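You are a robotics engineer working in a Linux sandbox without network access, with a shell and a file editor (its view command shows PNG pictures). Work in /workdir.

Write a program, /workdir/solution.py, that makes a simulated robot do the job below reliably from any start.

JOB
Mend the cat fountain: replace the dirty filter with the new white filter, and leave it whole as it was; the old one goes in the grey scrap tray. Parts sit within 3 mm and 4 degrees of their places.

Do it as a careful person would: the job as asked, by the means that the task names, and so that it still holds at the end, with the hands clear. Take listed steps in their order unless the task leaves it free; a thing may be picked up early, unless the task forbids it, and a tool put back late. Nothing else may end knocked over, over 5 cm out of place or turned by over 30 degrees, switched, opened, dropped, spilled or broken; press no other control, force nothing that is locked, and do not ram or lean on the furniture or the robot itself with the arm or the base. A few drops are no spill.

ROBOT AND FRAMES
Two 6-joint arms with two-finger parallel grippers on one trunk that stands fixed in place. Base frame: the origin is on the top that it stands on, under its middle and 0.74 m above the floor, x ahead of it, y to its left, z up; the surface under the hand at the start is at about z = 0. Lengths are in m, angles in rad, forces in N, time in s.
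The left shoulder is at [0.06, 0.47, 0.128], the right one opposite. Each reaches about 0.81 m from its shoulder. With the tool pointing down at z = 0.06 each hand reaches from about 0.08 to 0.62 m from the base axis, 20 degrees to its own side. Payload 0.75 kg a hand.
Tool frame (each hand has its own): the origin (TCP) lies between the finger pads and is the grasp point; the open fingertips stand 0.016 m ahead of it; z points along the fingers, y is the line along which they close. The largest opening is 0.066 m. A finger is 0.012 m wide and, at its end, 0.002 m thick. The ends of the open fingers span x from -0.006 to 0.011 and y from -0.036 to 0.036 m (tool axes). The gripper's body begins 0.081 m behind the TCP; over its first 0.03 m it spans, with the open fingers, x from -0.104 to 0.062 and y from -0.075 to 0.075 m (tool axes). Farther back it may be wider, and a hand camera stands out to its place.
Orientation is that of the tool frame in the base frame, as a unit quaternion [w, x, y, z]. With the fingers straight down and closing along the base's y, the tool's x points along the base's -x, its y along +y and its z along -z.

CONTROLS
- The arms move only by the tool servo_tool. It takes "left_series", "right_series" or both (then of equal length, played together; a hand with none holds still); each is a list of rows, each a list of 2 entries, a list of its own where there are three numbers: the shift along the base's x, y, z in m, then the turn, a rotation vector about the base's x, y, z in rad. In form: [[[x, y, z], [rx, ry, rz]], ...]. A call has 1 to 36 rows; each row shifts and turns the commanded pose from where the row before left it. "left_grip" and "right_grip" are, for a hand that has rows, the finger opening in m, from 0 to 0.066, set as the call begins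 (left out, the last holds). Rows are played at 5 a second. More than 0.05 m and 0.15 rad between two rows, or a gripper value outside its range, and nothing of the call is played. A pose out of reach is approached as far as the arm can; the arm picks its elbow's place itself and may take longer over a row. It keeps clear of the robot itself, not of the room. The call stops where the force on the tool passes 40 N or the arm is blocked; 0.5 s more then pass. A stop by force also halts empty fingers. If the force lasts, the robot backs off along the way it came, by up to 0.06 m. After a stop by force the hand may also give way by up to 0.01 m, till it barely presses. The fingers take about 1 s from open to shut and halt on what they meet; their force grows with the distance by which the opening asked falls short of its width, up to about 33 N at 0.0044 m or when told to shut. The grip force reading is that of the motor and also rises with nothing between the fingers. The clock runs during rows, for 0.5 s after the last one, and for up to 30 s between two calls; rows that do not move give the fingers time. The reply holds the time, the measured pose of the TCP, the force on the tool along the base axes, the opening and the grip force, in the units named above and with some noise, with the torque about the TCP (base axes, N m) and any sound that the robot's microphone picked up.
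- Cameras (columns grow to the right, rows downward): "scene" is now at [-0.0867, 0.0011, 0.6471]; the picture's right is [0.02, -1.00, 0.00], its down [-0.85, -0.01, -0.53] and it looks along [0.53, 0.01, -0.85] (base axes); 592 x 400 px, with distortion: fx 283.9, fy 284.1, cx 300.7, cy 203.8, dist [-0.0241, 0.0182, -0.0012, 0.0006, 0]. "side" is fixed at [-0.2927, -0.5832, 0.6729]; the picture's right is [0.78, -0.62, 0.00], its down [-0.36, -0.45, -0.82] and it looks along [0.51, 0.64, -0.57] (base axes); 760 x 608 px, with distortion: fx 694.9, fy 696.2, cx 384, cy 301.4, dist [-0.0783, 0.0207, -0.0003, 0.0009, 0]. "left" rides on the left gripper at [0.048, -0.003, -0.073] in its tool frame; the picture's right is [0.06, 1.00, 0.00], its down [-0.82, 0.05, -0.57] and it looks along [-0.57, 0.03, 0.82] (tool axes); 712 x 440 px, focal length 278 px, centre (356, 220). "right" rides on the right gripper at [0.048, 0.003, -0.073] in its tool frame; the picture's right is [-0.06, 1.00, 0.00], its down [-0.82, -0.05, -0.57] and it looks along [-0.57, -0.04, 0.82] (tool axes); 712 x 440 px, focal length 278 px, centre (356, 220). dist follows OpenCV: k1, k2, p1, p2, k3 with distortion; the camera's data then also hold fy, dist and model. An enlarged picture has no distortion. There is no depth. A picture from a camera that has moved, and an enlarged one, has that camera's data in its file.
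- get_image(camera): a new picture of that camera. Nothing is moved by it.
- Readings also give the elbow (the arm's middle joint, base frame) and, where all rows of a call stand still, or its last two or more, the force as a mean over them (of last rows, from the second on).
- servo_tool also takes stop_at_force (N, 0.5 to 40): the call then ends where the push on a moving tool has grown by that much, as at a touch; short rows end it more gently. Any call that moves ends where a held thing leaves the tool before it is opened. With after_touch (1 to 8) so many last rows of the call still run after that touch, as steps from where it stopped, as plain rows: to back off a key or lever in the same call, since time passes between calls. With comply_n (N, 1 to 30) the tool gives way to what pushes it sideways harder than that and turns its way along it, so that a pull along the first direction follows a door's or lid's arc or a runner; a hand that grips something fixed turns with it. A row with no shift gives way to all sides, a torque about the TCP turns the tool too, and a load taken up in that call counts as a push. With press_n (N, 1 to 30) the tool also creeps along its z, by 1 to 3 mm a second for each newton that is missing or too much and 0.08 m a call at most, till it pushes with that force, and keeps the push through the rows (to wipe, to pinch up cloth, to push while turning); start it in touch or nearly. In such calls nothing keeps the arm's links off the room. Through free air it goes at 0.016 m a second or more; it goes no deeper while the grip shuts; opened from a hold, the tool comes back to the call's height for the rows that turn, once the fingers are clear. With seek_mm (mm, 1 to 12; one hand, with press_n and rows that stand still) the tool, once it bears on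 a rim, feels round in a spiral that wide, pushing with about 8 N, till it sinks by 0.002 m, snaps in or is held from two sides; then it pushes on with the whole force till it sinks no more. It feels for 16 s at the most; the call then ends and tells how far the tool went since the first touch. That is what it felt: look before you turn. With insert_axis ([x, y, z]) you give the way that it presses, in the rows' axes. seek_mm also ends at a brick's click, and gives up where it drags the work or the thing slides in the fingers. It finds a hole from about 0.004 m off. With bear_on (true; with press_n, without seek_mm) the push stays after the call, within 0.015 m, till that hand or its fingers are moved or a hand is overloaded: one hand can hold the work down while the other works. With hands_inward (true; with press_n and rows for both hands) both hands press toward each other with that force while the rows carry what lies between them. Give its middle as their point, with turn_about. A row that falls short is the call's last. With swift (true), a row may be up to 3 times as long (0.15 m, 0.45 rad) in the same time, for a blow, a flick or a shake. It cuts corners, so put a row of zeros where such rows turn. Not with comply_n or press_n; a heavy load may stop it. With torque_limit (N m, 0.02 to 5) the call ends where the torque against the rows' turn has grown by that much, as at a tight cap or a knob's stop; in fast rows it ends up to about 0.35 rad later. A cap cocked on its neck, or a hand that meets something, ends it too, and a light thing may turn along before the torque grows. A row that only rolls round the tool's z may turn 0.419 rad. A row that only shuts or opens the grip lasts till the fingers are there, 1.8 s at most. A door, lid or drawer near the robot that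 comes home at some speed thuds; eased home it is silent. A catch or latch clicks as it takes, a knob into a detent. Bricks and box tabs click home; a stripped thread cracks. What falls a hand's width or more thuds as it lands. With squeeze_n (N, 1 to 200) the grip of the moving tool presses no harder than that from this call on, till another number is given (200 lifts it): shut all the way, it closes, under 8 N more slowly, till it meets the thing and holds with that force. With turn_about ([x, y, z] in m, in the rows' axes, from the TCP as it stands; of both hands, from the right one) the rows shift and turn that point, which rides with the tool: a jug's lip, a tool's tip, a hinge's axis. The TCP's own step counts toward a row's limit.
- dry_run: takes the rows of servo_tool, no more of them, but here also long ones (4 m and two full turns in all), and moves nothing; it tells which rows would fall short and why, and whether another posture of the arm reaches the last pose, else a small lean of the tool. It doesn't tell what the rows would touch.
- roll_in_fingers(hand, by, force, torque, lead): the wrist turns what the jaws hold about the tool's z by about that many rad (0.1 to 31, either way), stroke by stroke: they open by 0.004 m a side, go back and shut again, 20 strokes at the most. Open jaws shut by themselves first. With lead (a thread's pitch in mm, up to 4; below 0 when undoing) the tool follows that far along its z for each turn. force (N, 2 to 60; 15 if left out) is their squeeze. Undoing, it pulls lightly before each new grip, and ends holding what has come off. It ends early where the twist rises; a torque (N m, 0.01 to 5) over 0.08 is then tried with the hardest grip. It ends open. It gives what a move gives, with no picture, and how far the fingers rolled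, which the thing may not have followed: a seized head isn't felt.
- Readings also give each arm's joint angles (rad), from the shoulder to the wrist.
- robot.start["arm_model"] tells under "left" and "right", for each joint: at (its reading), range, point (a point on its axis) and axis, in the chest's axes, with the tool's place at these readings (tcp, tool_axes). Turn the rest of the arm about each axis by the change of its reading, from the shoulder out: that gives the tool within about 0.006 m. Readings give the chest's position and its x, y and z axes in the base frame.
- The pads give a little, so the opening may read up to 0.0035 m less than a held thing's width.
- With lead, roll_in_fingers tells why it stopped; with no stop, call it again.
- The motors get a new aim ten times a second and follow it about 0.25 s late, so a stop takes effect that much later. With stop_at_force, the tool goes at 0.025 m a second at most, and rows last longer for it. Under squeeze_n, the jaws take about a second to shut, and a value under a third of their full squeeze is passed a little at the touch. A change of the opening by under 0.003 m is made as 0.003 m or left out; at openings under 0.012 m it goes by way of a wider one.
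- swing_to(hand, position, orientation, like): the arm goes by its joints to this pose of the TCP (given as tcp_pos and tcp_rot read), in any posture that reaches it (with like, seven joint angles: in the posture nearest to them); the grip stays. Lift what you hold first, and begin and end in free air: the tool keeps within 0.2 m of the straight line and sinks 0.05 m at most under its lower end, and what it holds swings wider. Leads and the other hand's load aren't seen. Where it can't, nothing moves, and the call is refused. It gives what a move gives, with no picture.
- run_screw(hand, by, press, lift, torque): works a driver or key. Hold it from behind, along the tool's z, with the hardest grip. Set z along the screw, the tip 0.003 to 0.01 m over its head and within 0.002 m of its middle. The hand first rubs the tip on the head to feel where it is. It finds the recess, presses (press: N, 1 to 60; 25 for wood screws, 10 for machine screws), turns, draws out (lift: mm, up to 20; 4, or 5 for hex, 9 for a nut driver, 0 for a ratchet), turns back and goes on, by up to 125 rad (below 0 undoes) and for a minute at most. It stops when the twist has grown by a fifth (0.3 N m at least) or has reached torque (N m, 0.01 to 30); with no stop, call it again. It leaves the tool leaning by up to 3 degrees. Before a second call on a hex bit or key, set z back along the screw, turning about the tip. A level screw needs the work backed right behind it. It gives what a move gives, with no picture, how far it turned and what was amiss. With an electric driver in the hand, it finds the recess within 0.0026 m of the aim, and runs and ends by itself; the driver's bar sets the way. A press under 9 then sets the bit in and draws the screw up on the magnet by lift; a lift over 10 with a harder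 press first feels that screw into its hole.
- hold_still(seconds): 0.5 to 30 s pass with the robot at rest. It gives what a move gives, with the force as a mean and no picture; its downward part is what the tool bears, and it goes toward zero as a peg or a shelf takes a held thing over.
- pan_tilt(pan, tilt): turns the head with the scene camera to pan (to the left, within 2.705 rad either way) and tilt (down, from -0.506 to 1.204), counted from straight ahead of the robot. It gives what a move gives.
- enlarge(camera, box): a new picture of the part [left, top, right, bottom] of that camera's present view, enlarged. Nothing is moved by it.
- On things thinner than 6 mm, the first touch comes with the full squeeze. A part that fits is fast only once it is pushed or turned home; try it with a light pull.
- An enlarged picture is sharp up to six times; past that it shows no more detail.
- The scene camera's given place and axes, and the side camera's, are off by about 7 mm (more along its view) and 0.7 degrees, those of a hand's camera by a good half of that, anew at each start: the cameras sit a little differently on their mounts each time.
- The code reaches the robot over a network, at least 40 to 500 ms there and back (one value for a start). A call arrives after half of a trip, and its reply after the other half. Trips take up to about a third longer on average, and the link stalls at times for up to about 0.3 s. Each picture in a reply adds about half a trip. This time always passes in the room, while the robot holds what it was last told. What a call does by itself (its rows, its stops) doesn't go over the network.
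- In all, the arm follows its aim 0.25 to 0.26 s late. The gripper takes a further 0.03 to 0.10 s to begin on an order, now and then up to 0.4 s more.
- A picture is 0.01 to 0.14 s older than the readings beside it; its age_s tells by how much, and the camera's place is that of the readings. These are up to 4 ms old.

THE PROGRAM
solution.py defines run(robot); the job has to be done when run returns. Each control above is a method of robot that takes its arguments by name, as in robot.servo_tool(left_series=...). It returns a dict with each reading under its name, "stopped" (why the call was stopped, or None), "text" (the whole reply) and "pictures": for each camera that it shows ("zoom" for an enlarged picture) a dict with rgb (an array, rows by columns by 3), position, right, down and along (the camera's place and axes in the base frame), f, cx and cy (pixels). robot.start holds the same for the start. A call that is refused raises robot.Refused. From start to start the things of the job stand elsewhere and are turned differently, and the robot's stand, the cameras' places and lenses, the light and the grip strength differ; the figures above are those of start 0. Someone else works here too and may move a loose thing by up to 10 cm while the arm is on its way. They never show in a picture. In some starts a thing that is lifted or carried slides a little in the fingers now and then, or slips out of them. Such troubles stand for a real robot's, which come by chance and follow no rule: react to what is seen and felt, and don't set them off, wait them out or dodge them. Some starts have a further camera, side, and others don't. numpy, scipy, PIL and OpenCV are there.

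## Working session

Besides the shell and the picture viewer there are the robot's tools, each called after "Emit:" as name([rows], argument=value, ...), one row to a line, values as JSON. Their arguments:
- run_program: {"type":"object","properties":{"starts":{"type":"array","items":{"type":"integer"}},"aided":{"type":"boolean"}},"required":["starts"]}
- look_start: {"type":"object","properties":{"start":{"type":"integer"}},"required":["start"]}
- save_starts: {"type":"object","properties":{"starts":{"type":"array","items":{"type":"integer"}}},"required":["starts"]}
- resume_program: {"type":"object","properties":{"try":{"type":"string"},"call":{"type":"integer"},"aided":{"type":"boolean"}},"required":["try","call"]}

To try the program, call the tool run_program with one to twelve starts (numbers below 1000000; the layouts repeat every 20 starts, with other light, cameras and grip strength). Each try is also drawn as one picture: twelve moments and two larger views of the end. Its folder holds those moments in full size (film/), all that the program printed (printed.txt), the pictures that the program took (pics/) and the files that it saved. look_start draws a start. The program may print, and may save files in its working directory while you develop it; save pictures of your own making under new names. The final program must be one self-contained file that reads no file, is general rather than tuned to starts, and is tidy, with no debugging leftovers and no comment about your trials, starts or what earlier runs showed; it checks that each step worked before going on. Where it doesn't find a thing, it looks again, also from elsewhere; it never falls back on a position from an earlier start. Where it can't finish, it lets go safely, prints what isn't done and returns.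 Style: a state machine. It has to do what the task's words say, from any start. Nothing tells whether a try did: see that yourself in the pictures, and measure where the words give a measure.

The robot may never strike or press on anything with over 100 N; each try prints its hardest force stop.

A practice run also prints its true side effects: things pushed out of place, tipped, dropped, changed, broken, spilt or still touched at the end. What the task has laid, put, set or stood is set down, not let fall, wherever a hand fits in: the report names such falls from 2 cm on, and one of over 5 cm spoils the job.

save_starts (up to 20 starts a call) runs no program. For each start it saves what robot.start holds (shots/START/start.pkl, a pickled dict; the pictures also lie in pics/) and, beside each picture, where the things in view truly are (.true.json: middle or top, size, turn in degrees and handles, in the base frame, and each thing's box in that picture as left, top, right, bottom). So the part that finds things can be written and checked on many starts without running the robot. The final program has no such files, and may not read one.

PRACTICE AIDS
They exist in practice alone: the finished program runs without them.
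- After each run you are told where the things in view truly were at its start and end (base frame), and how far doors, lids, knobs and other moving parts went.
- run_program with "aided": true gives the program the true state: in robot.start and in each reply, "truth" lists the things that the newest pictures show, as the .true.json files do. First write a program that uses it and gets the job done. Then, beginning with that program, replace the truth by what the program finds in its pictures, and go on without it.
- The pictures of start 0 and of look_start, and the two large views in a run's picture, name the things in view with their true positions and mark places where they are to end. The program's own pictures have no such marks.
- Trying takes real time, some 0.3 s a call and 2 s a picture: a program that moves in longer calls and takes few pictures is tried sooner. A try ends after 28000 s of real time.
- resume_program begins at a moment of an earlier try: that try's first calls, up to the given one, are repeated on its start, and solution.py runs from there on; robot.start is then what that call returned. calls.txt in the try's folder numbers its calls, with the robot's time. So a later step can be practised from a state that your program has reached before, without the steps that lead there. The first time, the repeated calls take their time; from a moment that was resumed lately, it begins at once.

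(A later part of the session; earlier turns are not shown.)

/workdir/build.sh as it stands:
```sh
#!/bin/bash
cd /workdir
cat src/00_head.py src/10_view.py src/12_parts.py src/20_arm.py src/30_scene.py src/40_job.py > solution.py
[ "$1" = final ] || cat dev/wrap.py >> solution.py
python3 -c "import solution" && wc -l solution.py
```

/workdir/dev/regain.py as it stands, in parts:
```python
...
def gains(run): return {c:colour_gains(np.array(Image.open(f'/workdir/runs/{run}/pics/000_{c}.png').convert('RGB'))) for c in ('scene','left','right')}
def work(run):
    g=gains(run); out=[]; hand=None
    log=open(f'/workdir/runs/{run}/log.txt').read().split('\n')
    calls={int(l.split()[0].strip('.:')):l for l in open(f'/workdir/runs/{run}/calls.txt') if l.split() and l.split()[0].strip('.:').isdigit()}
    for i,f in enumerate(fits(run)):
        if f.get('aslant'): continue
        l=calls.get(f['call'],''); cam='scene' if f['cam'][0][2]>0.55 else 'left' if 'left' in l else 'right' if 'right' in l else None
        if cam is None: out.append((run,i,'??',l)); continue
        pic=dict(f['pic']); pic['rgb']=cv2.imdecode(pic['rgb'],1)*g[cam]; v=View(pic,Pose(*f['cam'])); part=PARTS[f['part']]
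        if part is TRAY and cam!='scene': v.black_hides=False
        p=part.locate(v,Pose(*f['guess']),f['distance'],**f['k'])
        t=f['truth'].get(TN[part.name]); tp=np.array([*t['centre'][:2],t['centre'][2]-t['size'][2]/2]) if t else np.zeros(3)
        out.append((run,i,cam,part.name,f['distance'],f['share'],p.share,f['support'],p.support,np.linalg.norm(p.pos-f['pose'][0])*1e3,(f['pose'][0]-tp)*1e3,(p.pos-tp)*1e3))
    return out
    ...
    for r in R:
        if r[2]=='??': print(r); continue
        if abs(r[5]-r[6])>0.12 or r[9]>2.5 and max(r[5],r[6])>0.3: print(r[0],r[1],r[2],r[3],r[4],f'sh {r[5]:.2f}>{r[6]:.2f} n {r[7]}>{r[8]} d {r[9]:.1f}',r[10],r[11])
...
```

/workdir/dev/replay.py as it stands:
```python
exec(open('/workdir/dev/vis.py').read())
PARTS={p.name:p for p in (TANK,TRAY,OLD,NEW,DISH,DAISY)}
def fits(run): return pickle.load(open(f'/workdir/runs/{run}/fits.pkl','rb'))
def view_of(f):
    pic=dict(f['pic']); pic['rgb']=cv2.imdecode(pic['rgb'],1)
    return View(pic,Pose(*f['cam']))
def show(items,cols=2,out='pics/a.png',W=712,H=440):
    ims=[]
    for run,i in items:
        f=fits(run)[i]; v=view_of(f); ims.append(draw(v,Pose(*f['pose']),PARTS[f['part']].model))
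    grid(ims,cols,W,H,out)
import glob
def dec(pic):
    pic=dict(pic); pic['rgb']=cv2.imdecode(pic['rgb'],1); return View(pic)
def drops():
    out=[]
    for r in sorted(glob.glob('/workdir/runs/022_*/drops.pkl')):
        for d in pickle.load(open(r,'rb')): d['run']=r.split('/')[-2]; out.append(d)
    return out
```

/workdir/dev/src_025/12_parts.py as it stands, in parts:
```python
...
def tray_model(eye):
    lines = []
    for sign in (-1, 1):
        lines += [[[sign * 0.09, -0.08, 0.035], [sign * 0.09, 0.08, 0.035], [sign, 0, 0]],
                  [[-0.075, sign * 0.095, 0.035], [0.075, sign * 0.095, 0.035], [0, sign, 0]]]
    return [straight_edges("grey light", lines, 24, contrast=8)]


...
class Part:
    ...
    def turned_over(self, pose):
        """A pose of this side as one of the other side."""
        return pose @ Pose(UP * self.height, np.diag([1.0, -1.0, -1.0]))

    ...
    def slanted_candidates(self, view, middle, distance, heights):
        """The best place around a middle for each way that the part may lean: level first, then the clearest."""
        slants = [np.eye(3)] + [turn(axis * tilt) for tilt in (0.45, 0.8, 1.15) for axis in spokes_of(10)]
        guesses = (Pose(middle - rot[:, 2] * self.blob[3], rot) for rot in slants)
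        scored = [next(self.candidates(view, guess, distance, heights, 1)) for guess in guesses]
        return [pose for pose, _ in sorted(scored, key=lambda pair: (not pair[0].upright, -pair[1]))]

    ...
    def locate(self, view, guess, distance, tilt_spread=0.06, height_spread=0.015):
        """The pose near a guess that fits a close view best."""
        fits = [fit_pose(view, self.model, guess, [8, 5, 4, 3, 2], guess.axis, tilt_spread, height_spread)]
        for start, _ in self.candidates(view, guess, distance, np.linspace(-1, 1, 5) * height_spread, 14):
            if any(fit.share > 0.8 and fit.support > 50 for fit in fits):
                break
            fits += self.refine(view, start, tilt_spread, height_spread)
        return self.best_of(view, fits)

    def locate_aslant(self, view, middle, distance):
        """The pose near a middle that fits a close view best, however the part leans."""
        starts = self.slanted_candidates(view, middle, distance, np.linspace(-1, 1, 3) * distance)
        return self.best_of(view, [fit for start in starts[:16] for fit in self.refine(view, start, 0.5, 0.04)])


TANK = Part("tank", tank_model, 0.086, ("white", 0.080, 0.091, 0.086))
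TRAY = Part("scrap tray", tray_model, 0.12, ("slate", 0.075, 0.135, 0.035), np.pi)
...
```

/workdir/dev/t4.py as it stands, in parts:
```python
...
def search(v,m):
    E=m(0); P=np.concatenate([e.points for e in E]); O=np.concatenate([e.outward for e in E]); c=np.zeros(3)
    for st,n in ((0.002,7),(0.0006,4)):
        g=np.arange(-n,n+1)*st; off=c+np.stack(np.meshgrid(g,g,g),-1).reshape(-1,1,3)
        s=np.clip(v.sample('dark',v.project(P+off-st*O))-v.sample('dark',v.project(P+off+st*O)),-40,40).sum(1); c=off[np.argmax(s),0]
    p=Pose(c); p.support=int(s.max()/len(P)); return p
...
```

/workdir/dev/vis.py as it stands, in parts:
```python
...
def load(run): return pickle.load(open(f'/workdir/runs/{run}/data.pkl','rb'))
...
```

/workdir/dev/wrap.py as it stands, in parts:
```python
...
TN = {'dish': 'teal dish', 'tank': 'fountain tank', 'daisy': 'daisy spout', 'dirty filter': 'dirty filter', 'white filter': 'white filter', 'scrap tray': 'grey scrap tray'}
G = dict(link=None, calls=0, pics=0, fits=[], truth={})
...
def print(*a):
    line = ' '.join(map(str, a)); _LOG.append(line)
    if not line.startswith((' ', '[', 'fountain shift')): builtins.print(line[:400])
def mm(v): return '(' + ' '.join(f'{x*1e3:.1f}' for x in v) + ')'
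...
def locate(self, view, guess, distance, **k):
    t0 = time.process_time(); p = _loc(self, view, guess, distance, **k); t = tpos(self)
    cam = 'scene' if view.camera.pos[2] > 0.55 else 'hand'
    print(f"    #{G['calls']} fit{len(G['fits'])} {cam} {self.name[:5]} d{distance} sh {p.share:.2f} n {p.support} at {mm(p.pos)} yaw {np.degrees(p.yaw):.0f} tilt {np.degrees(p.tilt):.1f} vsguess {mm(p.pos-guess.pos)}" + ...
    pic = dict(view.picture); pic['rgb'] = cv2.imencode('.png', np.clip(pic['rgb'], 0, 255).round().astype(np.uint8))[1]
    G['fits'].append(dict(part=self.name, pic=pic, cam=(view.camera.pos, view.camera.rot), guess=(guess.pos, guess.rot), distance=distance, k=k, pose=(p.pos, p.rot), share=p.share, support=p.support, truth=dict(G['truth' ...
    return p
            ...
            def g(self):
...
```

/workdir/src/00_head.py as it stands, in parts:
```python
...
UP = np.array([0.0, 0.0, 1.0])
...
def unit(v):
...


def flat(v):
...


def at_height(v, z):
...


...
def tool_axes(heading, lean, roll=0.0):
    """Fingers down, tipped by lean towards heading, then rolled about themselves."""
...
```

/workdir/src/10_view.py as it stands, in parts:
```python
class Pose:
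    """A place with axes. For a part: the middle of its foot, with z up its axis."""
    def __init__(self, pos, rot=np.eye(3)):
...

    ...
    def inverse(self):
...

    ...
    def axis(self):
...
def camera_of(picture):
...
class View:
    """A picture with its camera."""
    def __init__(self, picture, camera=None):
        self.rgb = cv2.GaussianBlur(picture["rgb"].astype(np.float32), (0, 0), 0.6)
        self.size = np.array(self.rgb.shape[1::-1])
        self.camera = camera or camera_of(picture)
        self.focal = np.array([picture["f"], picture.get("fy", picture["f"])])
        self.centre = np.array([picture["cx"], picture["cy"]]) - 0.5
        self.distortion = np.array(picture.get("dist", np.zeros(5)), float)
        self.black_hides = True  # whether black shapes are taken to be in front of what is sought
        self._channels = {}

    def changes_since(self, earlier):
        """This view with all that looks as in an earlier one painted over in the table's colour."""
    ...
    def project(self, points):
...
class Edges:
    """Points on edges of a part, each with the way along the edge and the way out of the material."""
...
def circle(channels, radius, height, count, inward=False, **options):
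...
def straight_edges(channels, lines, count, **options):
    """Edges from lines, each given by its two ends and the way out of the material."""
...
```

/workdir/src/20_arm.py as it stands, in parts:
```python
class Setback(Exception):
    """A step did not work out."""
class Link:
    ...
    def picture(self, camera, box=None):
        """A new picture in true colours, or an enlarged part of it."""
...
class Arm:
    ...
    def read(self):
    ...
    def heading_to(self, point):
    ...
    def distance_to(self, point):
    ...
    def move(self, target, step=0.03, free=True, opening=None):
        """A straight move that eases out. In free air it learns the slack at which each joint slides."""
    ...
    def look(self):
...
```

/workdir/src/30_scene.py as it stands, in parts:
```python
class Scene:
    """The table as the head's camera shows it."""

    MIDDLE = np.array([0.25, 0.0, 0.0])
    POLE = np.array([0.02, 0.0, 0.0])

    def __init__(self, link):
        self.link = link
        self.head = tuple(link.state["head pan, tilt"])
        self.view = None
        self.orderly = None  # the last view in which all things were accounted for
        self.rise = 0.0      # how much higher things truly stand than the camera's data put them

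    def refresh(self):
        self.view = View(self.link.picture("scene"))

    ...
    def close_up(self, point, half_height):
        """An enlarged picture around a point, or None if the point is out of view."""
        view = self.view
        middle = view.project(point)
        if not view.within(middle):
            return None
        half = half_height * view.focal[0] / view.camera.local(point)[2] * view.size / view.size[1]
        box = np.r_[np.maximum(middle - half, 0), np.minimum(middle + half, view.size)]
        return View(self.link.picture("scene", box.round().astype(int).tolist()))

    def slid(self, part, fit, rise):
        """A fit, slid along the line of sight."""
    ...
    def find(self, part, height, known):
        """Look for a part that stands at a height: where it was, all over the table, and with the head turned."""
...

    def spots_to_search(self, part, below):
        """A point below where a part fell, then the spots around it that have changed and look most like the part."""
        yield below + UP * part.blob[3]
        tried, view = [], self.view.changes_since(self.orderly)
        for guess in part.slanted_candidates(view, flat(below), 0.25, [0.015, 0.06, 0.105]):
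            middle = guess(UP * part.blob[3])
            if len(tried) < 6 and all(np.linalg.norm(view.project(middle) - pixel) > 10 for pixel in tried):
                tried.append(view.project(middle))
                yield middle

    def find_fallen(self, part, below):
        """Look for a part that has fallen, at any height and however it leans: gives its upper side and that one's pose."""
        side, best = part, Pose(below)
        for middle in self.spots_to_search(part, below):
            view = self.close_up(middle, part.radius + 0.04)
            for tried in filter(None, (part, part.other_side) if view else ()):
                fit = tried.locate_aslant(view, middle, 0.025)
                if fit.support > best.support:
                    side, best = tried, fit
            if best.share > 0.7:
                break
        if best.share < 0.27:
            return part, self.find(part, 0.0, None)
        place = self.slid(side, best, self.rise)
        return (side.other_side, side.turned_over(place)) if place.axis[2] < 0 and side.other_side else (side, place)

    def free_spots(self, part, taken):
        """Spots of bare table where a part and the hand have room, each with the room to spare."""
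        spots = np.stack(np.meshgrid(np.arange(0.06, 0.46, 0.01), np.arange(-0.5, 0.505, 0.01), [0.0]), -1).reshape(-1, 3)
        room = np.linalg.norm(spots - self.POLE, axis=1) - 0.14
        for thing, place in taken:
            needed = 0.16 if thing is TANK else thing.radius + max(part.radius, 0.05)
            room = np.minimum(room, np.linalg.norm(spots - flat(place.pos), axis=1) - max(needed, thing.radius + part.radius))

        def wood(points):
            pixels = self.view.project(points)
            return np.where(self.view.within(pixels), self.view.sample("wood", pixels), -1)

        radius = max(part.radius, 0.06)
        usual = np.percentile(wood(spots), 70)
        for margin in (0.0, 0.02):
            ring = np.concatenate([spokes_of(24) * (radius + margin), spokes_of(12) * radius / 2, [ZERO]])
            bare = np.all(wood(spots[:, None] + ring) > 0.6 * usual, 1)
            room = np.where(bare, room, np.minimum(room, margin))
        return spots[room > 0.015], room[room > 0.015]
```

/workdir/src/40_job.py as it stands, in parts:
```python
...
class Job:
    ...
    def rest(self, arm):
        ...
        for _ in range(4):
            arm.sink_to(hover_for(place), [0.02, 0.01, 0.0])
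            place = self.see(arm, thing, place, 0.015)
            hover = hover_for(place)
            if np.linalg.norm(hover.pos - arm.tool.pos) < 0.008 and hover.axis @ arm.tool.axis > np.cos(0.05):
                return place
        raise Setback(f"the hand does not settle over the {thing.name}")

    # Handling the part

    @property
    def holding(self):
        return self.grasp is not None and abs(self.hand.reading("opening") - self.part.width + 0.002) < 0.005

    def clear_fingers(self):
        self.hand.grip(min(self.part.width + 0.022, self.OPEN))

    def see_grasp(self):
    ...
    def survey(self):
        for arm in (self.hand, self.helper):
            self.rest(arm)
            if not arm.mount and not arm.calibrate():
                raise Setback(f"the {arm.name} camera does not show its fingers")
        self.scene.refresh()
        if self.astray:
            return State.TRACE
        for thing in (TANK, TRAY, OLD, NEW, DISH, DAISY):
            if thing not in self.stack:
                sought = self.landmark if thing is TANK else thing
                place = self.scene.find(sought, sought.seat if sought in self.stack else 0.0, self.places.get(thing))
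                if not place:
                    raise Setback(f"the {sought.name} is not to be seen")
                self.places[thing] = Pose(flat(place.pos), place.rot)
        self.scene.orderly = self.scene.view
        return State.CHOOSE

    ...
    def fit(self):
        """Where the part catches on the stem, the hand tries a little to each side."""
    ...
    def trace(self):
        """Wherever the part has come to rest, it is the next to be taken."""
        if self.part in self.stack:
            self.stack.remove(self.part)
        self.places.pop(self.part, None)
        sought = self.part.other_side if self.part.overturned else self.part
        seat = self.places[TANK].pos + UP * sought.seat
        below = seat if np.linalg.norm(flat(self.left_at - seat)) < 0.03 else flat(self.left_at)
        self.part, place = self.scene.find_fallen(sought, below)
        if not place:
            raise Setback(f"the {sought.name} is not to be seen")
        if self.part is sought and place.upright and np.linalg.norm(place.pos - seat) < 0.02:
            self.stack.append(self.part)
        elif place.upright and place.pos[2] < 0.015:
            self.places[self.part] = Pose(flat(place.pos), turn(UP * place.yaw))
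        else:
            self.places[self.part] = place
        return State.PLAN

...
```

```bash
cd /workdir && python3 - <<'E'
p='dev/regain.py'; s=open(p).read()
s=s.replace("l=calls.get(f['call'],'');","l=' '.join(glob.glob(f\"/workdir/runs/{run}/pics/{f['call']+1:03d}_*.json\")+glob.glob(f\"/workdir/runs/{run}/pics/{f['call']:03d}_*.json\"))[:0] or names[k]; k+=0;")
s=s.replace("    calls={int","    names=[]; k=0\n    calls={int")
s=s.replace("l=' '.join(glob.glob(f\"/workdir/runs/{run}/pics/{f['call']+1:03d}_*.json\")+glob.glob(f\"/workdir/runs/{run}/pics/{f['call']:03d}_*.json\"))[:0] or names[k]; k+=0;","l=min(cams,key=lambda c:np.linalg.norm(c[0]-f['pic']['position']))[1];")
s=s.replace("    names=[]; k=0\n","    cams=[(np.array(json.load(open(j))['position']),j.split('/')[-1]) for j in glob.glob(f'/workdir/runs/{run}/pics/*t.json') if 'true' not in j]\n")
s=s.replace("if r[2]=='??': print(r); continue","if r[2]=='??': continue")
open(p,'w').write(s)
p='src/12_parts.py'; s=open(p).read()
s=s.replace("fit.share > 0.8 and fit.support > 50","fit.share > 0.93 and fit.support > 50")
open(p,'w').write(s)
E
time python3 dev/regain.py 026 2>&1 | cut -c1-150 | head -70
```

```text
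026_start20 27 right scrap tray 0.015 sh 1.00>0.97 n 43>56 d 17.7 [ 1.1 16.4 -7.6] [-2.3  1.6  1.5]
026_start20 28 right scrap tray 0.015 sh 1.00>1.00 n 44>52 d 16.4 [-2.1 16.2 -7. ] [-5.2  2.5  1.4]
026_start21 1 scene scrap tray 0.03 sh 0.85>1.00 n 82>96 d 20.3 [-7.8  9.8  9.3] [ 5.5  2.4 -4.2]
026_start22 1 scene scrap tray 0.03 sh 0.82>1.00 n 79>96 d 39.2 [-10.    9.9  21.1] [15.9 -1.9 -5.9]
026_start22 12 scene scrap tray 0.03 sh 0.80>1.00 n 77>96 d 38.2 [-9.6  9.7 20.5] [15.7 -1.8 -5.7]
026_start22 21 scene scrap tray 0.03 sh 0.82>1.00 n 79>96 d 37.9 [-9.1  9.4 20.1] [15.9 -2.  -6. ]
026_start22 34 scene scrap tray 0.03 sh 0.83>1.00 n 80>96 d 37.7 [-9.3  9.5 20.2] [15.6 -1.8 -5.7]
026_start22 59 scene tank 0.03 sh 0.55>0.55 n 106>106 d 4.4 [18.9 -3.5 -9.1] [ 17.3  -3.3 -13.1]
026_start23 26 right scrap tray 0.07 sh 1.00>1.00 n 52>73 d 3.6 [-3.8  1.   4.5] [-2.7  1.   1.1]
026_start23 43 left white filter 0.015 sh 0.00>0.25 n 0>40 d 2.8 [-53.9  36.3  -7.4] [-54.9  36.3  -4.8]
026_start24 1 scene scrap tray 0.03 sh 0.83>1.00 n 80>96 d 14.4 [-10.8   2.7   0.8] [-2.6 -2.8 -9.6]
026_start25 1 scene scrap tray 0.03 sh 0.88>1.00 n 84>96 d 36.2 [-25.8  16.6  18.9] [-2.4  6.1 -6.7]
026_start25 13 scene scrap tray 0.03 sh 0.81>1.00 n 78>96 d 36.0 [-25.7  16.5  18.8] [-2.5  6.1 -6.6]
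026_start25 31 right dirty filter 0.012 sh 0.83>0.97 n 138>152 d 0.0 [ 1.5 -2.3  1.7] [ 1.5 -2.3  1.7]
026_start26 25 right scrap tray 0.07 sh 1.00>0.97 n 51>75 d 12.7 [ 6.8  1.8 -8.7] [1.6 6.4 2. ]
026_start26 26 right scrap tray 0.015 sh 1.00>0.94 n 47>50 d 17.6 [ 2.2 24.6 -6.5] [-1.1  9.6  2.1]
026_start26 27 right scrap tray 0.015 sh 1.00>1.00 n 48>48 d 14.9 [ 1.3 22.7 -6.6] [-0.8 10.   0.9]
026_start27 27 right scrap tray 0.015 sh 1.00>0.98 n 51>56 d 17.6 [  6.7   7.2 -12.4] [ 4.5 -7.8 -3.4]
026_start28 25 right scrap tray 0.07 sh 1.00>1.00 n 62>58 d 17.7 [ 3.  -0.6 -1.1] [-11.1  -1.3   9.6]
026_start29 36 right scrap tray 0.07 sh 1.00>0.93 n 52>83 d 23.4 [ 20.5  21.4 -11.6] [ 4.9 19.3  5.6]
026_start29 43 scene dirty filter 0.03 sh 0.10>0.97 n 24>189 d 40.1 [ 28.9  -1.1 -16.7] [-0.7  2.1 10. ]
026_start29 44 scene dirty filter 0.03 sh 0.26>0.00 n 62>0 d 66.2 [427.9  25.3 -37.6] [380.9  28.7   9.1]
026_start29 60 right scrap tray 0.07 sh 1.00>0.93 n 70>80 d 3.2 [3.4 7.4 5.5] [4.5 7.4 2.4]
026_start29 61 right scrap tray 0.015 sh 1.00>1.00 n 51>58 d 17.9 [ 4.8 23.  -7.3] [1.8 7.1 0.5]
026_start29 62 right scrap tray 0.015 sh 1.00>0.96 n 44>52 d 33.7 [ 18.8  27.8 -20.4] [-0.   8.8  0.2]
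026_start29 63 right scrap tray 0.015 sh 1.00>0.98 n 49>52 d 15.7 [-1.8 20.  -7. ] [-3.5  6.6  1. ]
026_start29 88 scene dirty filter 0.03 sh 1.00>1.00 n 96>122 d 3.5 [ 0.6 -0.4  4.9] [-1.1  0.4  7.8]
026_start29 115 scene dirty filter 0.03 sh 1.00>0.91 n 100>214 d 3.4 [ 0.2 -0.2  5.5] [-1.4  0.6  8.3]
026_start30 1 scene scrap tray 0.03 sh 0.93>1.00 n 89>96 d 19.2 [-21.1   5.3   0.3] [ -9.   -1.5 -12.9]
026_start30 27 right scrap tray 0.015 sh 1.00>0.96 n 27>55 d 33.6 [ 14.1  21.2 -21.2] [ 0.5 -2.  -1.2]
026_start30 33 right scrap tray 0.07 sh 1.00>0.94 n 25>80 d 15.4 [ -0.7 -16.8   1.7] [-0.  -1.7 -0.7]
026_start30 39 right scrap tray 0.07 sh 1.00>0.94 n 22>78 d 25.8 [ -0.7 -27.7   1.5] [ 0.  -2.1 -1.1]
026_start30 45 right scrap tray 0.07 sh 1.00>0.94 n 33>78 d 3.1 [-1.5 -0.7  1.4] [-0.1 -1.7 -1.1]
026_start30 46 right scrap tray 0.015 sh 1.00>0.98 n 27>55 d 9.8 [ 2.1  6.4 -4.9] [ 2.6 -2.6 -1. ]
026_start30 52 right scrap tray 0.07 sh 0.00>0.92 n 0>78 d 9.0 [-0.7 -0.1  8. ] [ 2.7 -2.4  0.1]
026_start30 58 right scrap tray 0.07 sh 1.00>0.93 n 31>79 d 11.4 [ 8.  -8.3 -8.3] [ 2.9 -2.3  0. ]
026_start30 59 right scrap tray 0.015 sh 1.00>0.93 n 14>52 d 9.0 [ 5.1 -5.3 -8.1] [ 2.  -0.4 -1.3]
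026_start30 72 right scrap tray 0.07 sh 1.00>0.93 n 26>79 d 19.5 [  6.2 -18.9  -9.4] [ 0.5 -2.3 -1. ]
026_start30 78 right scrap tray 0.07 sh 1.00>0.93 n 22>77 d 24.6 [  6.1 -25.   -8.8] [ 0.6 -2.3 -1. ]
1015
real	1m36.535s
user	3m0.868s
sys	0m0.227s
```

```bash
cd /workdir && grep -n "black_hides\|0\.93\|colour_gains" src/*.py | cut -c1-160 && python3 - <<'E'
exec(open('/workdir/dev/replay.py').read())
exec(open('/workdir/dev/regain.py').read().split('def work')[0].split('\n',1)[1])
np.set_printoptions(precision=1)
def make(R):
    def model(eye):
        lines=[]
        for sign in (-1,1):
            lines+=[[[sign*0.09,-0.08,0.035],[sign*0.09,0.08,0.035],[sign,0,0]],[[-0.075,sign*0.095,0.035],[0.075,sign*0.095,0.035],[0,sign,0]]]
        out=[straight_edges("grey light",lines,24,contrast=8)]
        if R:
            c=circle("grey light",R,0.035,24); c.points+=np.sign(c.outward.round(6))*[0.09-R,0.095-R,0]
            keep=np.arange(24)%6>0
            out=[Edges("grey light",*(np.r_[a,b[keep]] for a,b in ((out[0].points,c.points),(out[0].along,c.along),(out[0].outward,c.outward))))]
        return out
    return model
items=[]
for s in range(20,32):
    run=f'026_start{s}'; g=gains(run)
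    for f in fits(run):
        if f['part']=='scrap tray' and f['cam'][0][2]<0.5:
            pic=dict(f['pic']); pic['rgb']=cv2.imdecode(pic['rgb'],1)*g['right']; v=View(pic,Pose(*f['cam'])); v.black_hides=False
            t=f['truth']['grey scrap tray']; items.append((v,f,np.array([*t['centre'][:2],0])))
for R,hs in ((0,0.015),(0.008,0.015),(0.012,0.015),(0.016,0.015),(0.012,0.004)):
    TRAY.model=make(R); E=[];S=[]
    for v,f,t in items:
        p=TRAY.locate(v,Pose(flat(f['guess'][0]),f['guess'][1]),f['distance'],height_spread=hs); E.append((p.pos-t)*1e3); S.append((p.share,p.support))
    E=np.array(E); S=np.array(S); print(R,hs,'mean',E.mean(0),'std',E.std(0),'max',np.abs(E).max(0),'share',S[:,0].mean().round(3),S[:,0].min().round(2),'n',S[:,1].min())
E
```

```text
src/10_view.py:76:def colour_gains(rgb):
src/10_view.py:97:        self.black_hides = True  # whether black shapes are taken to be in front of what is sought
src/10_view.py:124:        return self.within(pixels) & (self.sample("robot", pixels) * self.black_hides < 0.3)
src/12_parts.py:148:            if any(fit.share > 0.93 and fit.support > 50 for fit in fits):
src/20_arm.py:12:        self.gains = {camera: colour_gains(picture["rgb"]) for camera, picture in robot.start["pictures"].items()}
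src/40_job.py:174:        view.black_hides = not self.offered
0 0.015 mean [ 0.2  1.2 -0. ] std [3.9 6.3 3.1] max [11.1 21.6 10.1] share 0.962 0.88 n 48.0
0.008 0.015 mean [ 0.8  2.2 -1. ] std [3.8 7.4 3.1] max [11.8 21.7  7.5] share 0.803 0.73 n 51.0
0.012 0.015 mean [-2.3  0.4  1.6] std [5.8 5.9 3.9] max [13.4 19.3 10. ] share 0.901 0.82 n 56.0
0.016 0.015 mean [ 0.6  1.3 -0.3] std [3.4 6.3 2.4] max [ 8.4 21.5  6.2] share 0.966 0.9 n 59.0
0.012 0.004 mean [-2.3  0.5  1.5] std [5.7 5.9 3.9] max [13.  19.3 10. ] share 0.906 0.83 n 57.0
```

```bash
cd /workdir && python3 - <<'E'
def sub(p,pairs):
    s=open(p).read()
    for a,b in pairs:
        assert s.count(a)==1,(p,a,s.count(a)); s=s.replace(a,b)
    open(p,'w').write(s)
sub('src/12_parts.py',[('''    return [straight_edges("grey light", lines, 24, contrast=8)]
''','''    corners = circle("grey light", 0.016, 0.035, 24)
    corners.points += np.sign(corners.outward) * [0.074, 0.079, 0]
    return [straight_edges("grey light", lines, 24), corners]
''')])
sub('src/10_view.py',[('''        self.camera = camera or camera_of(picture)
''','''        self.given_camera = camera_of(picture)
        self.camera = camera or self.given_camera
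''')])
s=open('src/30_scene.py').read()
a=s.index('    def spots_to_search'); b=s.index('    def free_spots')
s=s[:a]+'''    def spots_to_search(self, part, below):
        """A point below where a part fell, then the spots around it that have changed and look most like the part."""
        yield below + UP * part.blob[3]
        tried, view = [], self.view.changes_since(self.orderly) if self.orderly else self.view
        for guess in part.slanted_candidates(view, flat(below), 0.25, [0.015, 0.06, 0.105]):
            middle = guess(UP * part.blob[3])
            if len(tried) < 6 and all(np.linalg.norm(view.project(middle) - pixel) > 10 for pixel in tried):
                tried.append(view.project(middle))
                yield middle

    def find_fallen(self, part, below):
        """Look for a part at any height and however it leans: gives how well it shows, its upper side and its pose."""
        side, best = part, Pose(below)
        for middle in self.spots_to_search(part, below):
            view = self.close_up(middle, part.radius + 0.04)
            for tried in filter(None, (part, part.other_side) if view else ()):
                fit = tried.locate_aslant(view, middle, 0.025)
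                if fit.support > best.support:
                    side, best = tried, fit
            if best.share > 0.7:
                break
        place = self.slid(side, best, self.rise)
        if place.axis[2] < 0 and side.other_side:
            side, place = side.other_side, side.turned_over(place)
        return best.share, side, place

'''+s[b:]
open('src/30_scene.py','w').write(s)
sub('src/30_scene.py',[('''    """The table as the head's camera shows it."""''','''    """The table as a camera above it shows it: that of the head, unless another is named."""'''),
('''    def __init__(self, link):
        self.link = link
        self.head = tuple(link.state["head pan, tilt"])
        self.view = None
''','''    def __init__(self, link, camera="scene", view=None):
        self.link, self.camera, self.view = link, camera, view
        self.head = tuple(link.robot.start["head pan, tilt"])
'''),
('View(self.link.picture("scene"))','View(self.link.picture(self.camera))'),
('''        return View(self.link.picture("scene", box.round().astype(int).tolist()))''','''        picture = self.link.picture(self.camera, box.round().astype(int).tolist())
        return View(picture, view.camera @ view.given_camera.inverse() @ camera_of(picture))''')])
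sub('src/40_job.py',[("view.black_hides = not self.offered","view.black_hides = not self.offered and thing is not TRAY"),
('''                if not place:
                    raise Setback(f"the {sought.name} is not to be seen")
                self.places[thing] = Pose''','''                if not place and thing.grip:
                    self.part, self.astray = thing, True
                    self.left_at = self.places.get(thing, self.places[TANK]).pos
                if not place:
                    raise Setback(f"the {sought.name} is not to be seen")
                self.places[thing] = Pose'''),
('''        self.part, place = self.scene.find_fallen(sought, below)
        if not place:
''','''        self.part, place = self.search(sought, below)
        if not place:
'''),
('''    # Handling the part
''','''    def search(self, part, below):
        """Look for a lost part from the head, then from each hand, then with the head turned: gives its side and pose."""
        best = self.scene.find_fallen(part, below)
        for arm in sorted(self.arms, key=lambda arm: arm.distance_to(below)):
            if best[0] < 0.6:
                out = unit(flat(below - arm.shoulder)) * np.clip(arm.distance_to(below) - 0.12, 0.22, 0.42)
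                lookout = Pose(at_height(arm.shoulder + out, 0.27), tool_axes(arm.heading_to(below), self.LEANS[0]))
                arm.move(lookout)
                sighting = Scene(self.link, arm.name, arm.look()).find_fallen(part, below)
                best = max(best, sighting, key=lambda found: found[0])
                self.rest(arm)
        return best[1:] if best[0] > 0.27 else (part, self.scene.find(part, 0.0, None))

    # Handling the part
''')])
E
./build.sh; cat dev/inject2.py; sed -n 1,60p dev/inject.py
```

```text
1486 solution.py
_inj = dict(rng=None, done=set())
Job.MOST_SETBACKS = MOST
_carry = Job.carry_to_goal
def carry(self):
    if _inj['rng'] is None: _inj['rng'] = np.random.default_rng(int(abs(self.link.robot.start['left_tcp_pos'][0]) * 1e6) + SEED)
    if self.part.name in RANGES and self.part.name not in _inj['done']:
        _inj['done'].add(self.part.name)
        tank = self.places[TANK].pos; here = (self.hand.tool @ self.grasp).pos
        other = here if np.linalg.norm(flat(here - tank)) > 0.05 else self.goal.pos
        d = _inj['rng'].uniform(*RANGES[self.part.name])
        self.hand.move(self.tool_for(at_height(tank + d * unit(flat(other - tank)), self.CARRY_HEIGHT)), step=0.02)
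        self.hand.grip(0.066); self.link.call('hold_still', seconds=1.5)
        print('INJECT', self.part.name, f'd {d:.3f}')
        raise Setback('injected drop')
    return _carry(self)
Job.carry_to_goal = carry
_choose = Job.choose
def choose(self):
    if STOP in _inj['done']: print('stop'); return State.END
    return _choose(self)
Job.choose = choose
_inj = dict(rng=None, done=0)
Job.MOST_SETBACKS = 14
def _drop(job, why):
    job.hand.grip(0.066); job.link.call('hold_still', seconds=1.5)
    print('INJECT', job.part.name, why, 'from', mm((job.hand.tool @ job.grasp).pos))
    _inj['done'] += 1
    raise Setback('injected drop')
_take = Job.take
def take(self):
    if _inj['rng'] is None: _inj['rng'] = np.random.default_rng(int(abs(self.link.robot.start['left_tcp_pos'][0]) * 1e6) + SEED)
    _inj['mode'] = None if self.astray else _inj['rng'].choice(['lift', 'carry', 'none'], p=PROBS)
    return _take(self)
Job.take = take
_lift = Job.lift
def lift(self):
    if _inj.get('mode') == 'lift':
        _inj['mode'] = None
        self.hand.move(self.hand.tool.shifted(self.lift_from(self.hand.tool @ self.grasp) * _inj['rng'].uniform(0.3, 1)), step=0.012)
        _drop(self, 'lift')
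    return _lift(self)
Job.lift = lift
_carry = Job.carry_to_goal
def carry(self):
    if _inj.get('mode') == 'carry':
        _inj['mode'] = None
        a = (self.hand.tool @ self.grasp).pos; u = _inj['rng'].uniform(0.03, 0.97)
        self.hand.move(self.tool_for(at_height(a + u * (self.goal.pos - a), self.CARRY_HEIGHT)), step=0.02)
        _drop(self, f'carry {u:.2f}')
    return _carry(self)
Job.carry_to_goal = carry
```

```bash
cd /workdir && ls runs/025_start16; grep -h "^SEED" runs/025_start16/*.py; cat >> dev/wrap.py <<'E'
_ff = Scene.find_fallen
def ff(self, part, below):
    r = _ff(self, part, below); t = G['truth'].get(TN[part.name])
    print(f"    #{G['calls']} SIGHTING {self.camera} {part.name} sh {r[0]:.2f} over {r[1].overturned} mid {mm(r[2](UP*0.015))} tilt {np.degrees(r[2].tilt):.0f} true {t and mm(t['centre'])} t{t and t['tilt']}")
    return r
Scene.find_fallen = ff
E
```

```text
calls.txt
film
film.png
fits.pkl
log.txt
pics
printed.txt
solution.py
SEED=1; MOST=6; STOP=None; RANGES={'dirty filter':(0.081,0.09),'white filter':(0.076,0.09)}
```

```bash
cd /workdir && ./build.sh && (echo "SEED=1; MOST=6; STOP=None; RANGES={'dirty filter':(0.081,0.09),'white filter':(0.076,0.09)}"; cat dev/inject2.py) >> solution.py && python3 -c "import solution"
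```

```text
1492 solution.py
```

Emit:
run_program(starts=[16,13,30,128], aided=true)

```text
start 16: the program ran to its end; ended at 1245 s after 727 calls; force stops 0; side effects: none; picture: runs/029_start16/film.png
truly, at the start (base frame, m): fountain tank middle [0.189, 0.073, 0.064], turned -104.0 degrees; white filter middle [0.272, 0.237, 0.016], turned -75.0 degrees; teal dish middle [0.189, 0.073, 0.098], turned -104.0 degrees; daisy spout middle [0.189, 0.073, 0.131], turned -104.0 degrees; scrap top [0.25, -0.286, 0.004], turned -90.0 degrees; leaflet middle [0.474, 0.004, 0.133], turned -104.0 degrees; grey scrap tray middle [0.25, -0.286, 0.018], turned -90.0 degrees
truly, at the end (base frame, m): fountain tank middle [0.189, 0.073, 0.064], turned -104.0 degrees; white filter middle [0.335, 0.074, 0.016], turned 31.0 degrees; teal dish middle [0.068, 0.228, 0.017], turned -120.0 degrees; daisy spout middle [0.153, -0.111, 0.014], turned -101.0 degrees; dirty filter middle [0.251, -0.282, 0.02], turned -137.0 degrees; scrap top [0.251, -0.286, 0.004], turned -90.0 degrees; grey scrap tray middle [0.251, -0.286, 0.018], turned -90.0 degrees
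INJECT dirty filter d 0.089
SCRAP: injected drop
INJECT white filter d 0.082
FIT: injected drop
TAKE: the white filter is not where it was
TAKE: the white filter is not where it was
TAKE: the white filter is not where it was
TAKE: the white filter is not where it was
TAKE: the white filter is not where it was
TAKE: the white filter is not where it was
TAKE: the white filter is not where it was
Not done: fit the white filter, fit the dish, fit the daisy, press the daisy home

start 13: the program ran to its end; ended at 1317 s after 635 calls; force stops 0; side effects: none; picture: runs/029_start13/film.png
truly, at the start (base frame, m): fountain tank middle [0.215, 0.086, 0.064], turned -99.0 degrees; white filter middle [0.304, 0.263, 0.016], turned -83.0 degrees; teal dish middle [0.215, 0.086, 0.098], turned -99.0 degrees; daisy spout middle [0.215, 0.086, 0.131], turned -99.0 degrees; scrap top [0.321, -0.286, 0.004], turned -90.0 degrees; leaflet middle [0.506, 0.043, 0.133], turned -99.0 degrees; grey scrap tray middle [0.321, -0.286, 0.018], turned -90.0 degrees
truly, at the end (base frame, m): 
INJECT dirty filter d 0.086
SCRAP: injected drop
TAKE: the dirty filter is not where it was
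TAKE: the dirty filter is not where it was
TAKE: the dirty filter is not where it was
TAKE: the dirty filter is not where it was
TAKE: the dirty filter is not where it was
TAKE: the dirty filter is not where it was
TAKE: the dirty filter is not where it was
TAKE: the dirty filter is not where it was
Not done: scrap the dirty filter, fit the white filter, fit the dish, fit the daisy, press the daisy home

start 30: the program ran to its end; ended at 7355 s after 5017 calls; force stops 0; side effects: none; picture: runs/029_start30/film.png
truly, at the start (base frame, m): fountain tank middle [0.242, -0.02, 0.064], turned -76.0 degrees; white filter middle [0.311, 0.219, 0.016], turned -90.0 degrees; teal dish middle [0.242, -0.02, 0.098], turned -76.0 degrees; daisy spout middle [0.242, -0.02, 0.131], turned -76.0 degrees; scrap top [0.321, -0.286, 0.004], turned -90.0 degrees; leaflet middle [0.527, 0.049, 0.133], turned -76.0 degrees; grey scrap tray middle [0.321, -0.286, 0.018], turned -90.0 degrees
truly, at the end (base frame, m): fountain tank middle [0.242, -0.02, 0.064], turned -76.0 degrees; white filter middle [0.311, 0.219, 0.016], turned -90.0 degrees; teal dish middle [0.078, -0.176, 0.017], turned -58.0 degrees; daisy spout middle [0.121, 0.146, 0.014], turned -88.0 degrees; dirty filter middle [0.288, 0.377, 0.016], turned -54.0 degrees; scrap top [0.322, -0.287, 0.004], turned -90.0 degrees; grey scrap tray middle [0.322, -0.287, 0.018], turned -90.0 degrees
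INJECT dirty filter d 0.087
SCRAP: injected drop
LIFT: the left arm stopped in row 5 (left hand): the held thing left the tool; the commanded pose is now the measured one
LIFT: the left arm stopped in row 6 (left hand): the held thing left the tool; the commanded pose is now the measured one
LIFT: the left arm stopped in row 6 (left hand): the held thing left the tool; the commanded pose is now the measured one
LIFT: the left arm stopped in row 5 (left hand): the held thing left the tool; the commanded pose is now the measured one
LIFT: the left arm stopped in row 5 (left hand): the held thing left the tool; the commanded pose is now the measured one
LIFT: the left arm stopped in row 9 (left hand): the held thing left the tool; the commanded pose is now the measured one
Not done: scrap the dirty filter, fit the white filter, fit the dish, fit the daisy, press the daisy home

start 128: the program ran to its end; ended at 1003 s after 488 calls; force stops 0; side effects: none; picture: runs/029_start128/film.png
truly, at the start (base frame, m): fountain tank middle [0.216, -0.113, 0.064], turned -85.0 degrees; white filter middle [0.142, 0.1, 0.016], turned -112.0 degrees; teal dish middle [0.216, -0.113, 0.098], turned -85.0 degrees; daisy spout middle [0.216, -0.113, 0.131], turned -85.0 degrees; scrap top [0.286, -0.392, 0.004], turned -90.0 degrees; grey scrap tray middle [0.286, -0.392, 0.018], turned -90.0 degrees; leaflet middle [0.508, -0.087, 0.133], turned -85.0 degrees
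truly, at the end (base frame, m): fountain tank middle [0.216, -0.113, 0.064], turned -85.0 degrees; white filter middle [0.459, 0.519, 0.016], turned -46.0 degrees; teal dish middle [0.063, -0.235, 0.017], turned -65.0 degrees; daisy spout middle [0.287, 0.074, 0.014], turned -84.0 degrees; dirty filter middle [0.289, -0.394, 0.02], turned -139.0 degrees; scrap top [0.286, -0.392, 0.004], turned -90.0 degrees; grey scrap tray middle [0.286, -0.392, 0.018], turned -90.0 degrees
INJECT dirty filter d 0.087
SCRAP: injected drop
INJECT white filter d 0.077
FIT: injected drop
TAKE: the white filter is not where it was
TAKE: the white filter is not where it was
TAKE: the white filter is not where it was
TAKE: the white filter is not where it was
TAKE: the white filter is not where it was
Not done: fit the white filter, fit the dish, fit the daisy, press the daisy home
```

```bash
cd /workdir; for s in 16 13 128; do echo "== $s"; grep -E "SIGHTING|^\[.*(TAKE|OFFER|ACCEPT|PARK)|^[A-Z]+:" runs/029_start$s/log.txt | awk '/injected/{f=1} f' | cut -c1-150 | head -14; done; echo == 30; grep -E "SIGHTING|^\[.*(TAKE|OFFER|ACCEPT|PARK)|^[A-Z]+:" runs/029_start30/log.txt | awk '/injected/{f=1} f' | cut -c1-150 | head -16
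```

```text
== 16
SCRAP: injected drop
    #169 SIGHTING scene dirty filter sh 0.77 over False mid (178.3 -48.4 55.4) tilt 53 true (187.0 -54.0 57.0) t53
[252s #169] TAKE dirty filter right lean -25 swerve 0 open 0.066 dirty (187.0 -54.0 41.5) y-119 t53
[283s #186] PARK dirty filter right lean -25 swerve 0 open 0.029 dirty (187.0 -53.0 207.5) y-117 t54
[336s #225] TAKE dirty filter right lean 15 swerve 0 open 0.066 dirty (62.0 -195.0 0.5) y-93 t0
[418s #281] TAKE white filter left lean 15 swerve 0 open 0.066 white (272.0 237.0 0.5) y-75 t0
FIT: injected drop
    #310 SIGHTING scene white filter sh 0.90 over True mid (271.6 284.9 15.7) tilt 0 true (274.0 279.0 16.0) t180
[465s #310] TAKE white filter left lean 0 swerve 0 open 0.066 white (274.0 279.0 0.5) y89 t180
[506s #327] OFFER white filter left lean 0 swerve 0 open 0.0555 white (275.0 277.0 162.5) y88 t179
[516s #330] TAKE white filter right lean -25 swerve 15 open 0.066 white (270.0 -25.0 302.5) y1 t92
TAKE: the white filter is not where it was
[540s #340] PARK white filter left lean 0 swerve 15 open 0.0553 white (272.0 66.0 283.5) y39 t167
    #365 SIGHTING scene white filter sh 0.85 over True mid (296.7 453.8 16.9) tilt 0 true (296.0 447.0 16.0) t180
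== 13
SCRAP: injected drop
    #176 SIGHTING scene dirty filter sh 0.85 over True mid (293.9 -158.0 17.1) tilt 19 true (294.0 -156.0 20.0) t161
[314s #176] TAKE dirty filter right lean 0 swerve 0 open 0.0654 dirty (294.0 -156.0 4.5) y176 t161
[356s #193] OFFER dirty filter right lean 0 swerve 0 open 0.0561 dirty (297.0 -154.0 179.5) y175 t160
[366s #195] TAKE dirty filter left lean -25 swerve -15 open 0.066 dirty (204.0 21.0 312.5) y-177 t94
TAKE: the dirty filter is not where it was
[400s #209] PARK dirty filter right lean 0 swerve -15 open 0.0558 dirty (204.0 -61.0 294.5) y-146 t167
    #234 SIGHTING scene dirty filter sh 0.79 over True mid (51.0 -191.6 14.0) tilt 0 true (53.0 -192.0 16.0) t180
[447s #234] TAKE dirty filter right lean 0 swerve 0 open 0.066 dirty (53.0 -192.0 0.5) y-148 t180
[484s #251] OFFER dirty filter right lean 0 swerve 0 open 0.0564 dirty (56.0 -185.0 156.5) y-148 t179
[496s #254] TAKE dirty filter left lean -25 swerve -15 open 0.066 dirty (207.0 18.0 304.5) y-179 t93
TAKE: the dirty filter is not where it was
[530s #268] PARK dirty filter right lean 0 swerve -15 open 0.0561 dirty (205.0 -65.0 299.5) y-148 t166
    #293 SIGHTING scene dirty filter sh 0.79 over True mid (294.1 -82.8 13.1) tilt 0 true (293.0 -82.0 16.0) t180
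== 128
SCRAP: injected drop
    #171 SIGHTING scene dirty filter sh 0.97 over False mid (212.7 -187.0 100.3) tilt 1 true (225.0 -194.0 103.0) t0
[272s #171] TAKE dirty filter right lean 15 swerve 0 open 0.066 dirty (225.0 -194.0 87.5) y-96 t0
[301s #188] PARK dirty filter right lean 15 swerve 0 open 0.0267 dirty (222.0 -194.0 158.5) y-96 t1
[361s #229] TAKE dirty filter right lean 15 swerve 0 open 0.0657 dirty (455.0 -472.0 0.5) y-158 t0
[450s #284] TAKE white filter left lean 22 swerve 0 open 0.066 white (142.0 100.0 0.5) y-112 t0
FIT: injected drop
    #313 SIGHTING scene white filter sh 0.94 over True mid (112.9 120.5 16.8) tilt 1 true (123.0 110.0 16.0) t180
[503s #313] TAKE white filter left lean 14 swerve -15 open 0.066 white (123.0 110.0 0.5) y157 t180
[550s #330] OFFER white filter left lean 14 swerve -15 open 0.0543 white (117.0 110.0 163.5) y156 t179
[562s #333] TAKE white filter right lean -14 swerve 15 open 0.0657 white (286.0 -16.0 327.5) y-176 t86
TAKE: the white filter is not where it was
[587s #343] PARK white filter left lean 14 swerve 15 open 0.0543 white (277.0 71.0 292.5) y161 t177
    #367 SIGHTING scene white filter sh 0.91 over True mid (249.2 225.9 17.0) tilt 1 true (258.0 217.0 16.0) t180
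== 30
SCRAP: injected drop
    #172 SIGHTING scene dirty filter sh 0.79 over True mid (209.6 -166.0 16.4) tilt 22 true (223.0 -165.0 20.0) t158
[260s #172] TAKE dirty filter right lean 14 swerve -30 open 0.0661 dirty (223.0 -165.0 4.5) y62 t158
[298s #189] OFFER dirty filter right lean 14 swerve -30 open 0.0563 dirty (225.0 -161.0 181.5) y60 t158
[307s #191] TAKE dirty filter left lean -14 swerve 0 open 0.0655 dirty (189.0 29.0 298.5) y178 t93
[330s #204] ACCEPT dirty filter left lean -14 swerve 0 open 0.028 dirty (191.0 28.0 295.5) y179 t93
[346s #209] PARK dirty filter left lean -14 swerve 0 open 0.0276 dirty (192.0 27.0 296.5) y-179 t91
[387s #239] TAKE dirty filter left lean 15 swerve 0 open 0.0661 dirty (164.0 237.0 0.5) y-102 t0
[417s #256] PARK dirty filter left lean 15 swerve 0 open 0.0273 dirty (170.0 234.0 158.5) y-99 t2
[453s #285] TAKE dirty filter left lean 15 swerve 0 open 0.0661 dirty (288.0 377.0 0.5) y-57 t0
[481s #302] PARK dirty filter left lean 15 swerve 0 open 0.0269 dirty (294.0 381.0 161.5) y-53 t2
[520s #332] TAKE dirty filter left lean 15 swerve 0 open 0.0661 dirty (148.0 235.0 0.5) y-103 t0
[551s #349] PARK dirty filter left lean 15 swerve 0 open 0.0269 dirty (154.0 232.0 161.5) y-100 t1
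[588s #379] TAKE dirty filter left lean 15 swerve 0 open 0.0658 dirty (290.0 376.0 0.5) y-56 t0
[616s #396] PARK dirty filter left lean 15 swerve 0 open 0.0269 dirty (297.0 378.0 154.5) y-52 t2
[656s #426] TAKE dirty filter left lean 15 swerve 0 open 0.0658 dirty (148.0 234.0 0.5) y-101 t0
```

```bash
cd /workdir && for s in 16 13 128 30; do grep -A6 -E "^\[.*TAKE.*t(8|9)[0-9]$" runs/029_start$s/log.txt | grep "fit[0-9]" | head -3 | cut -c1-170; done; python3 - <<'E'
exec(open('/workdir/dev/replay.py').read())
import re
items=[]
for s in (16,13,128):
    L=open(f'runs/029_start{s}/log.txt').read().split('\n')
    k=[i for i,l in enumerate(L) if l.startswith('TAKE: the')][0]
    n=[int(re.search(r'fit(\d+)',l).group(1)) for l in L[:k] if re.search(r' fit\d+',l)]
    items+=[(f'029_start{s}',n[-2]),(f'029_start{s}',n[-1])]
print(items); show(items,2,W=600,H=370)
E
```

```text
    #332 fit72 hand white d0.07 sh 0.23 n 50 at (276.7 -49.6 306.2) yaw 62 tilt 89.4 vsguess (3.4 -33.2 -14.9) err (6.7 -24.6 5.7) 0.7s
    #340 fit73 hand white d0.012 sh 0.69 n 73 at (269.7 59.3 281.1) yaw -64 tilt 14.4 vsguess (-3.2 2.2 3.0) err (-2.3 -6.7 -2.4) 0.5s
    #387 fit81 hand white d0.07 sh 0.29 n 54 at (261.2 -14.0 312.2) yaw 79 tilt 96.5 vsguess (-7.9 -4.0 -13.8) err (-5.8 11.0 4.7) 0.6s
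    #197 fit40 hand dirty d0.07 sh 0.79 n 184 at (199.8 5.0 316.9) yaw -33 tilt 93.2 vsguess (-1.6 -1.5 -12.6) err (-3.2 -16.0 6.4) 0.5s
    #201 fit41 hand dirty d0.015 sh 0.45 n 107 at (198.4 2.8 317.8) yaw -33 tilt 93.1 vsguess (-1.4 -2.2 0.9) err (-3.6 -18.2 9.3) 0.6s
    #256 fit50 hand dirty d0.07 sh 0.77 n 181 at (202.5 2.3 308.1) yaw 27 tilt 92.2 vsguess (-2.9 -1.8 -13.4) err (-3.5 -15.7 5.6) 0.7s
    #335 fit73 hand white d0.07 sh 0.39 n 76 at (272.4 11.0 319.0) yaw 11 tilt 86.5 vsguess (3.7 23.5 -9.6) err (-13.6 28.0 -6.5) 0.6s
    #343 fit74 hand white d0.012 sh 0.74 n 75 at (273.6 63.7 288.5) yaw 6 tilt 3.5 vsguess (-0.6 -2.6 -3.2) err (-3.4 -7.3 -4.0) 0.5s
    #389 fit82 hand white d0.07 sh 0.29 n 49 at (206.7 -20.6 321.2) yaw 69 tilt 84.7 vsguess (-64.3 -10.2 -8.2) err (-76.3 -3.6 -4.3) 0.6s
    #193 fit40 hand dirty d0.07 sh 0.79 n 168 at (206.7 16.1 327.5) yaw -46 tilt 93.6 vsguess (6.6 7.1 2.0) err (17.7 -11.9 31.0) 0.5s
    #197 fit41 hand dirty d0.015 sh 0.62 n 139 at (208.0 16.4 322.8) yaw -44 tilt 94.4 vsguess (1.3 0.3 -4.6) err (19.0 -11.6 27.3) 0.5s
[('029_start16', 71), ('029_start16', 72), ('029_start13', 40), ('029_start13', 41), ('029_start128', 72), ('029_start128', 73)]
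```

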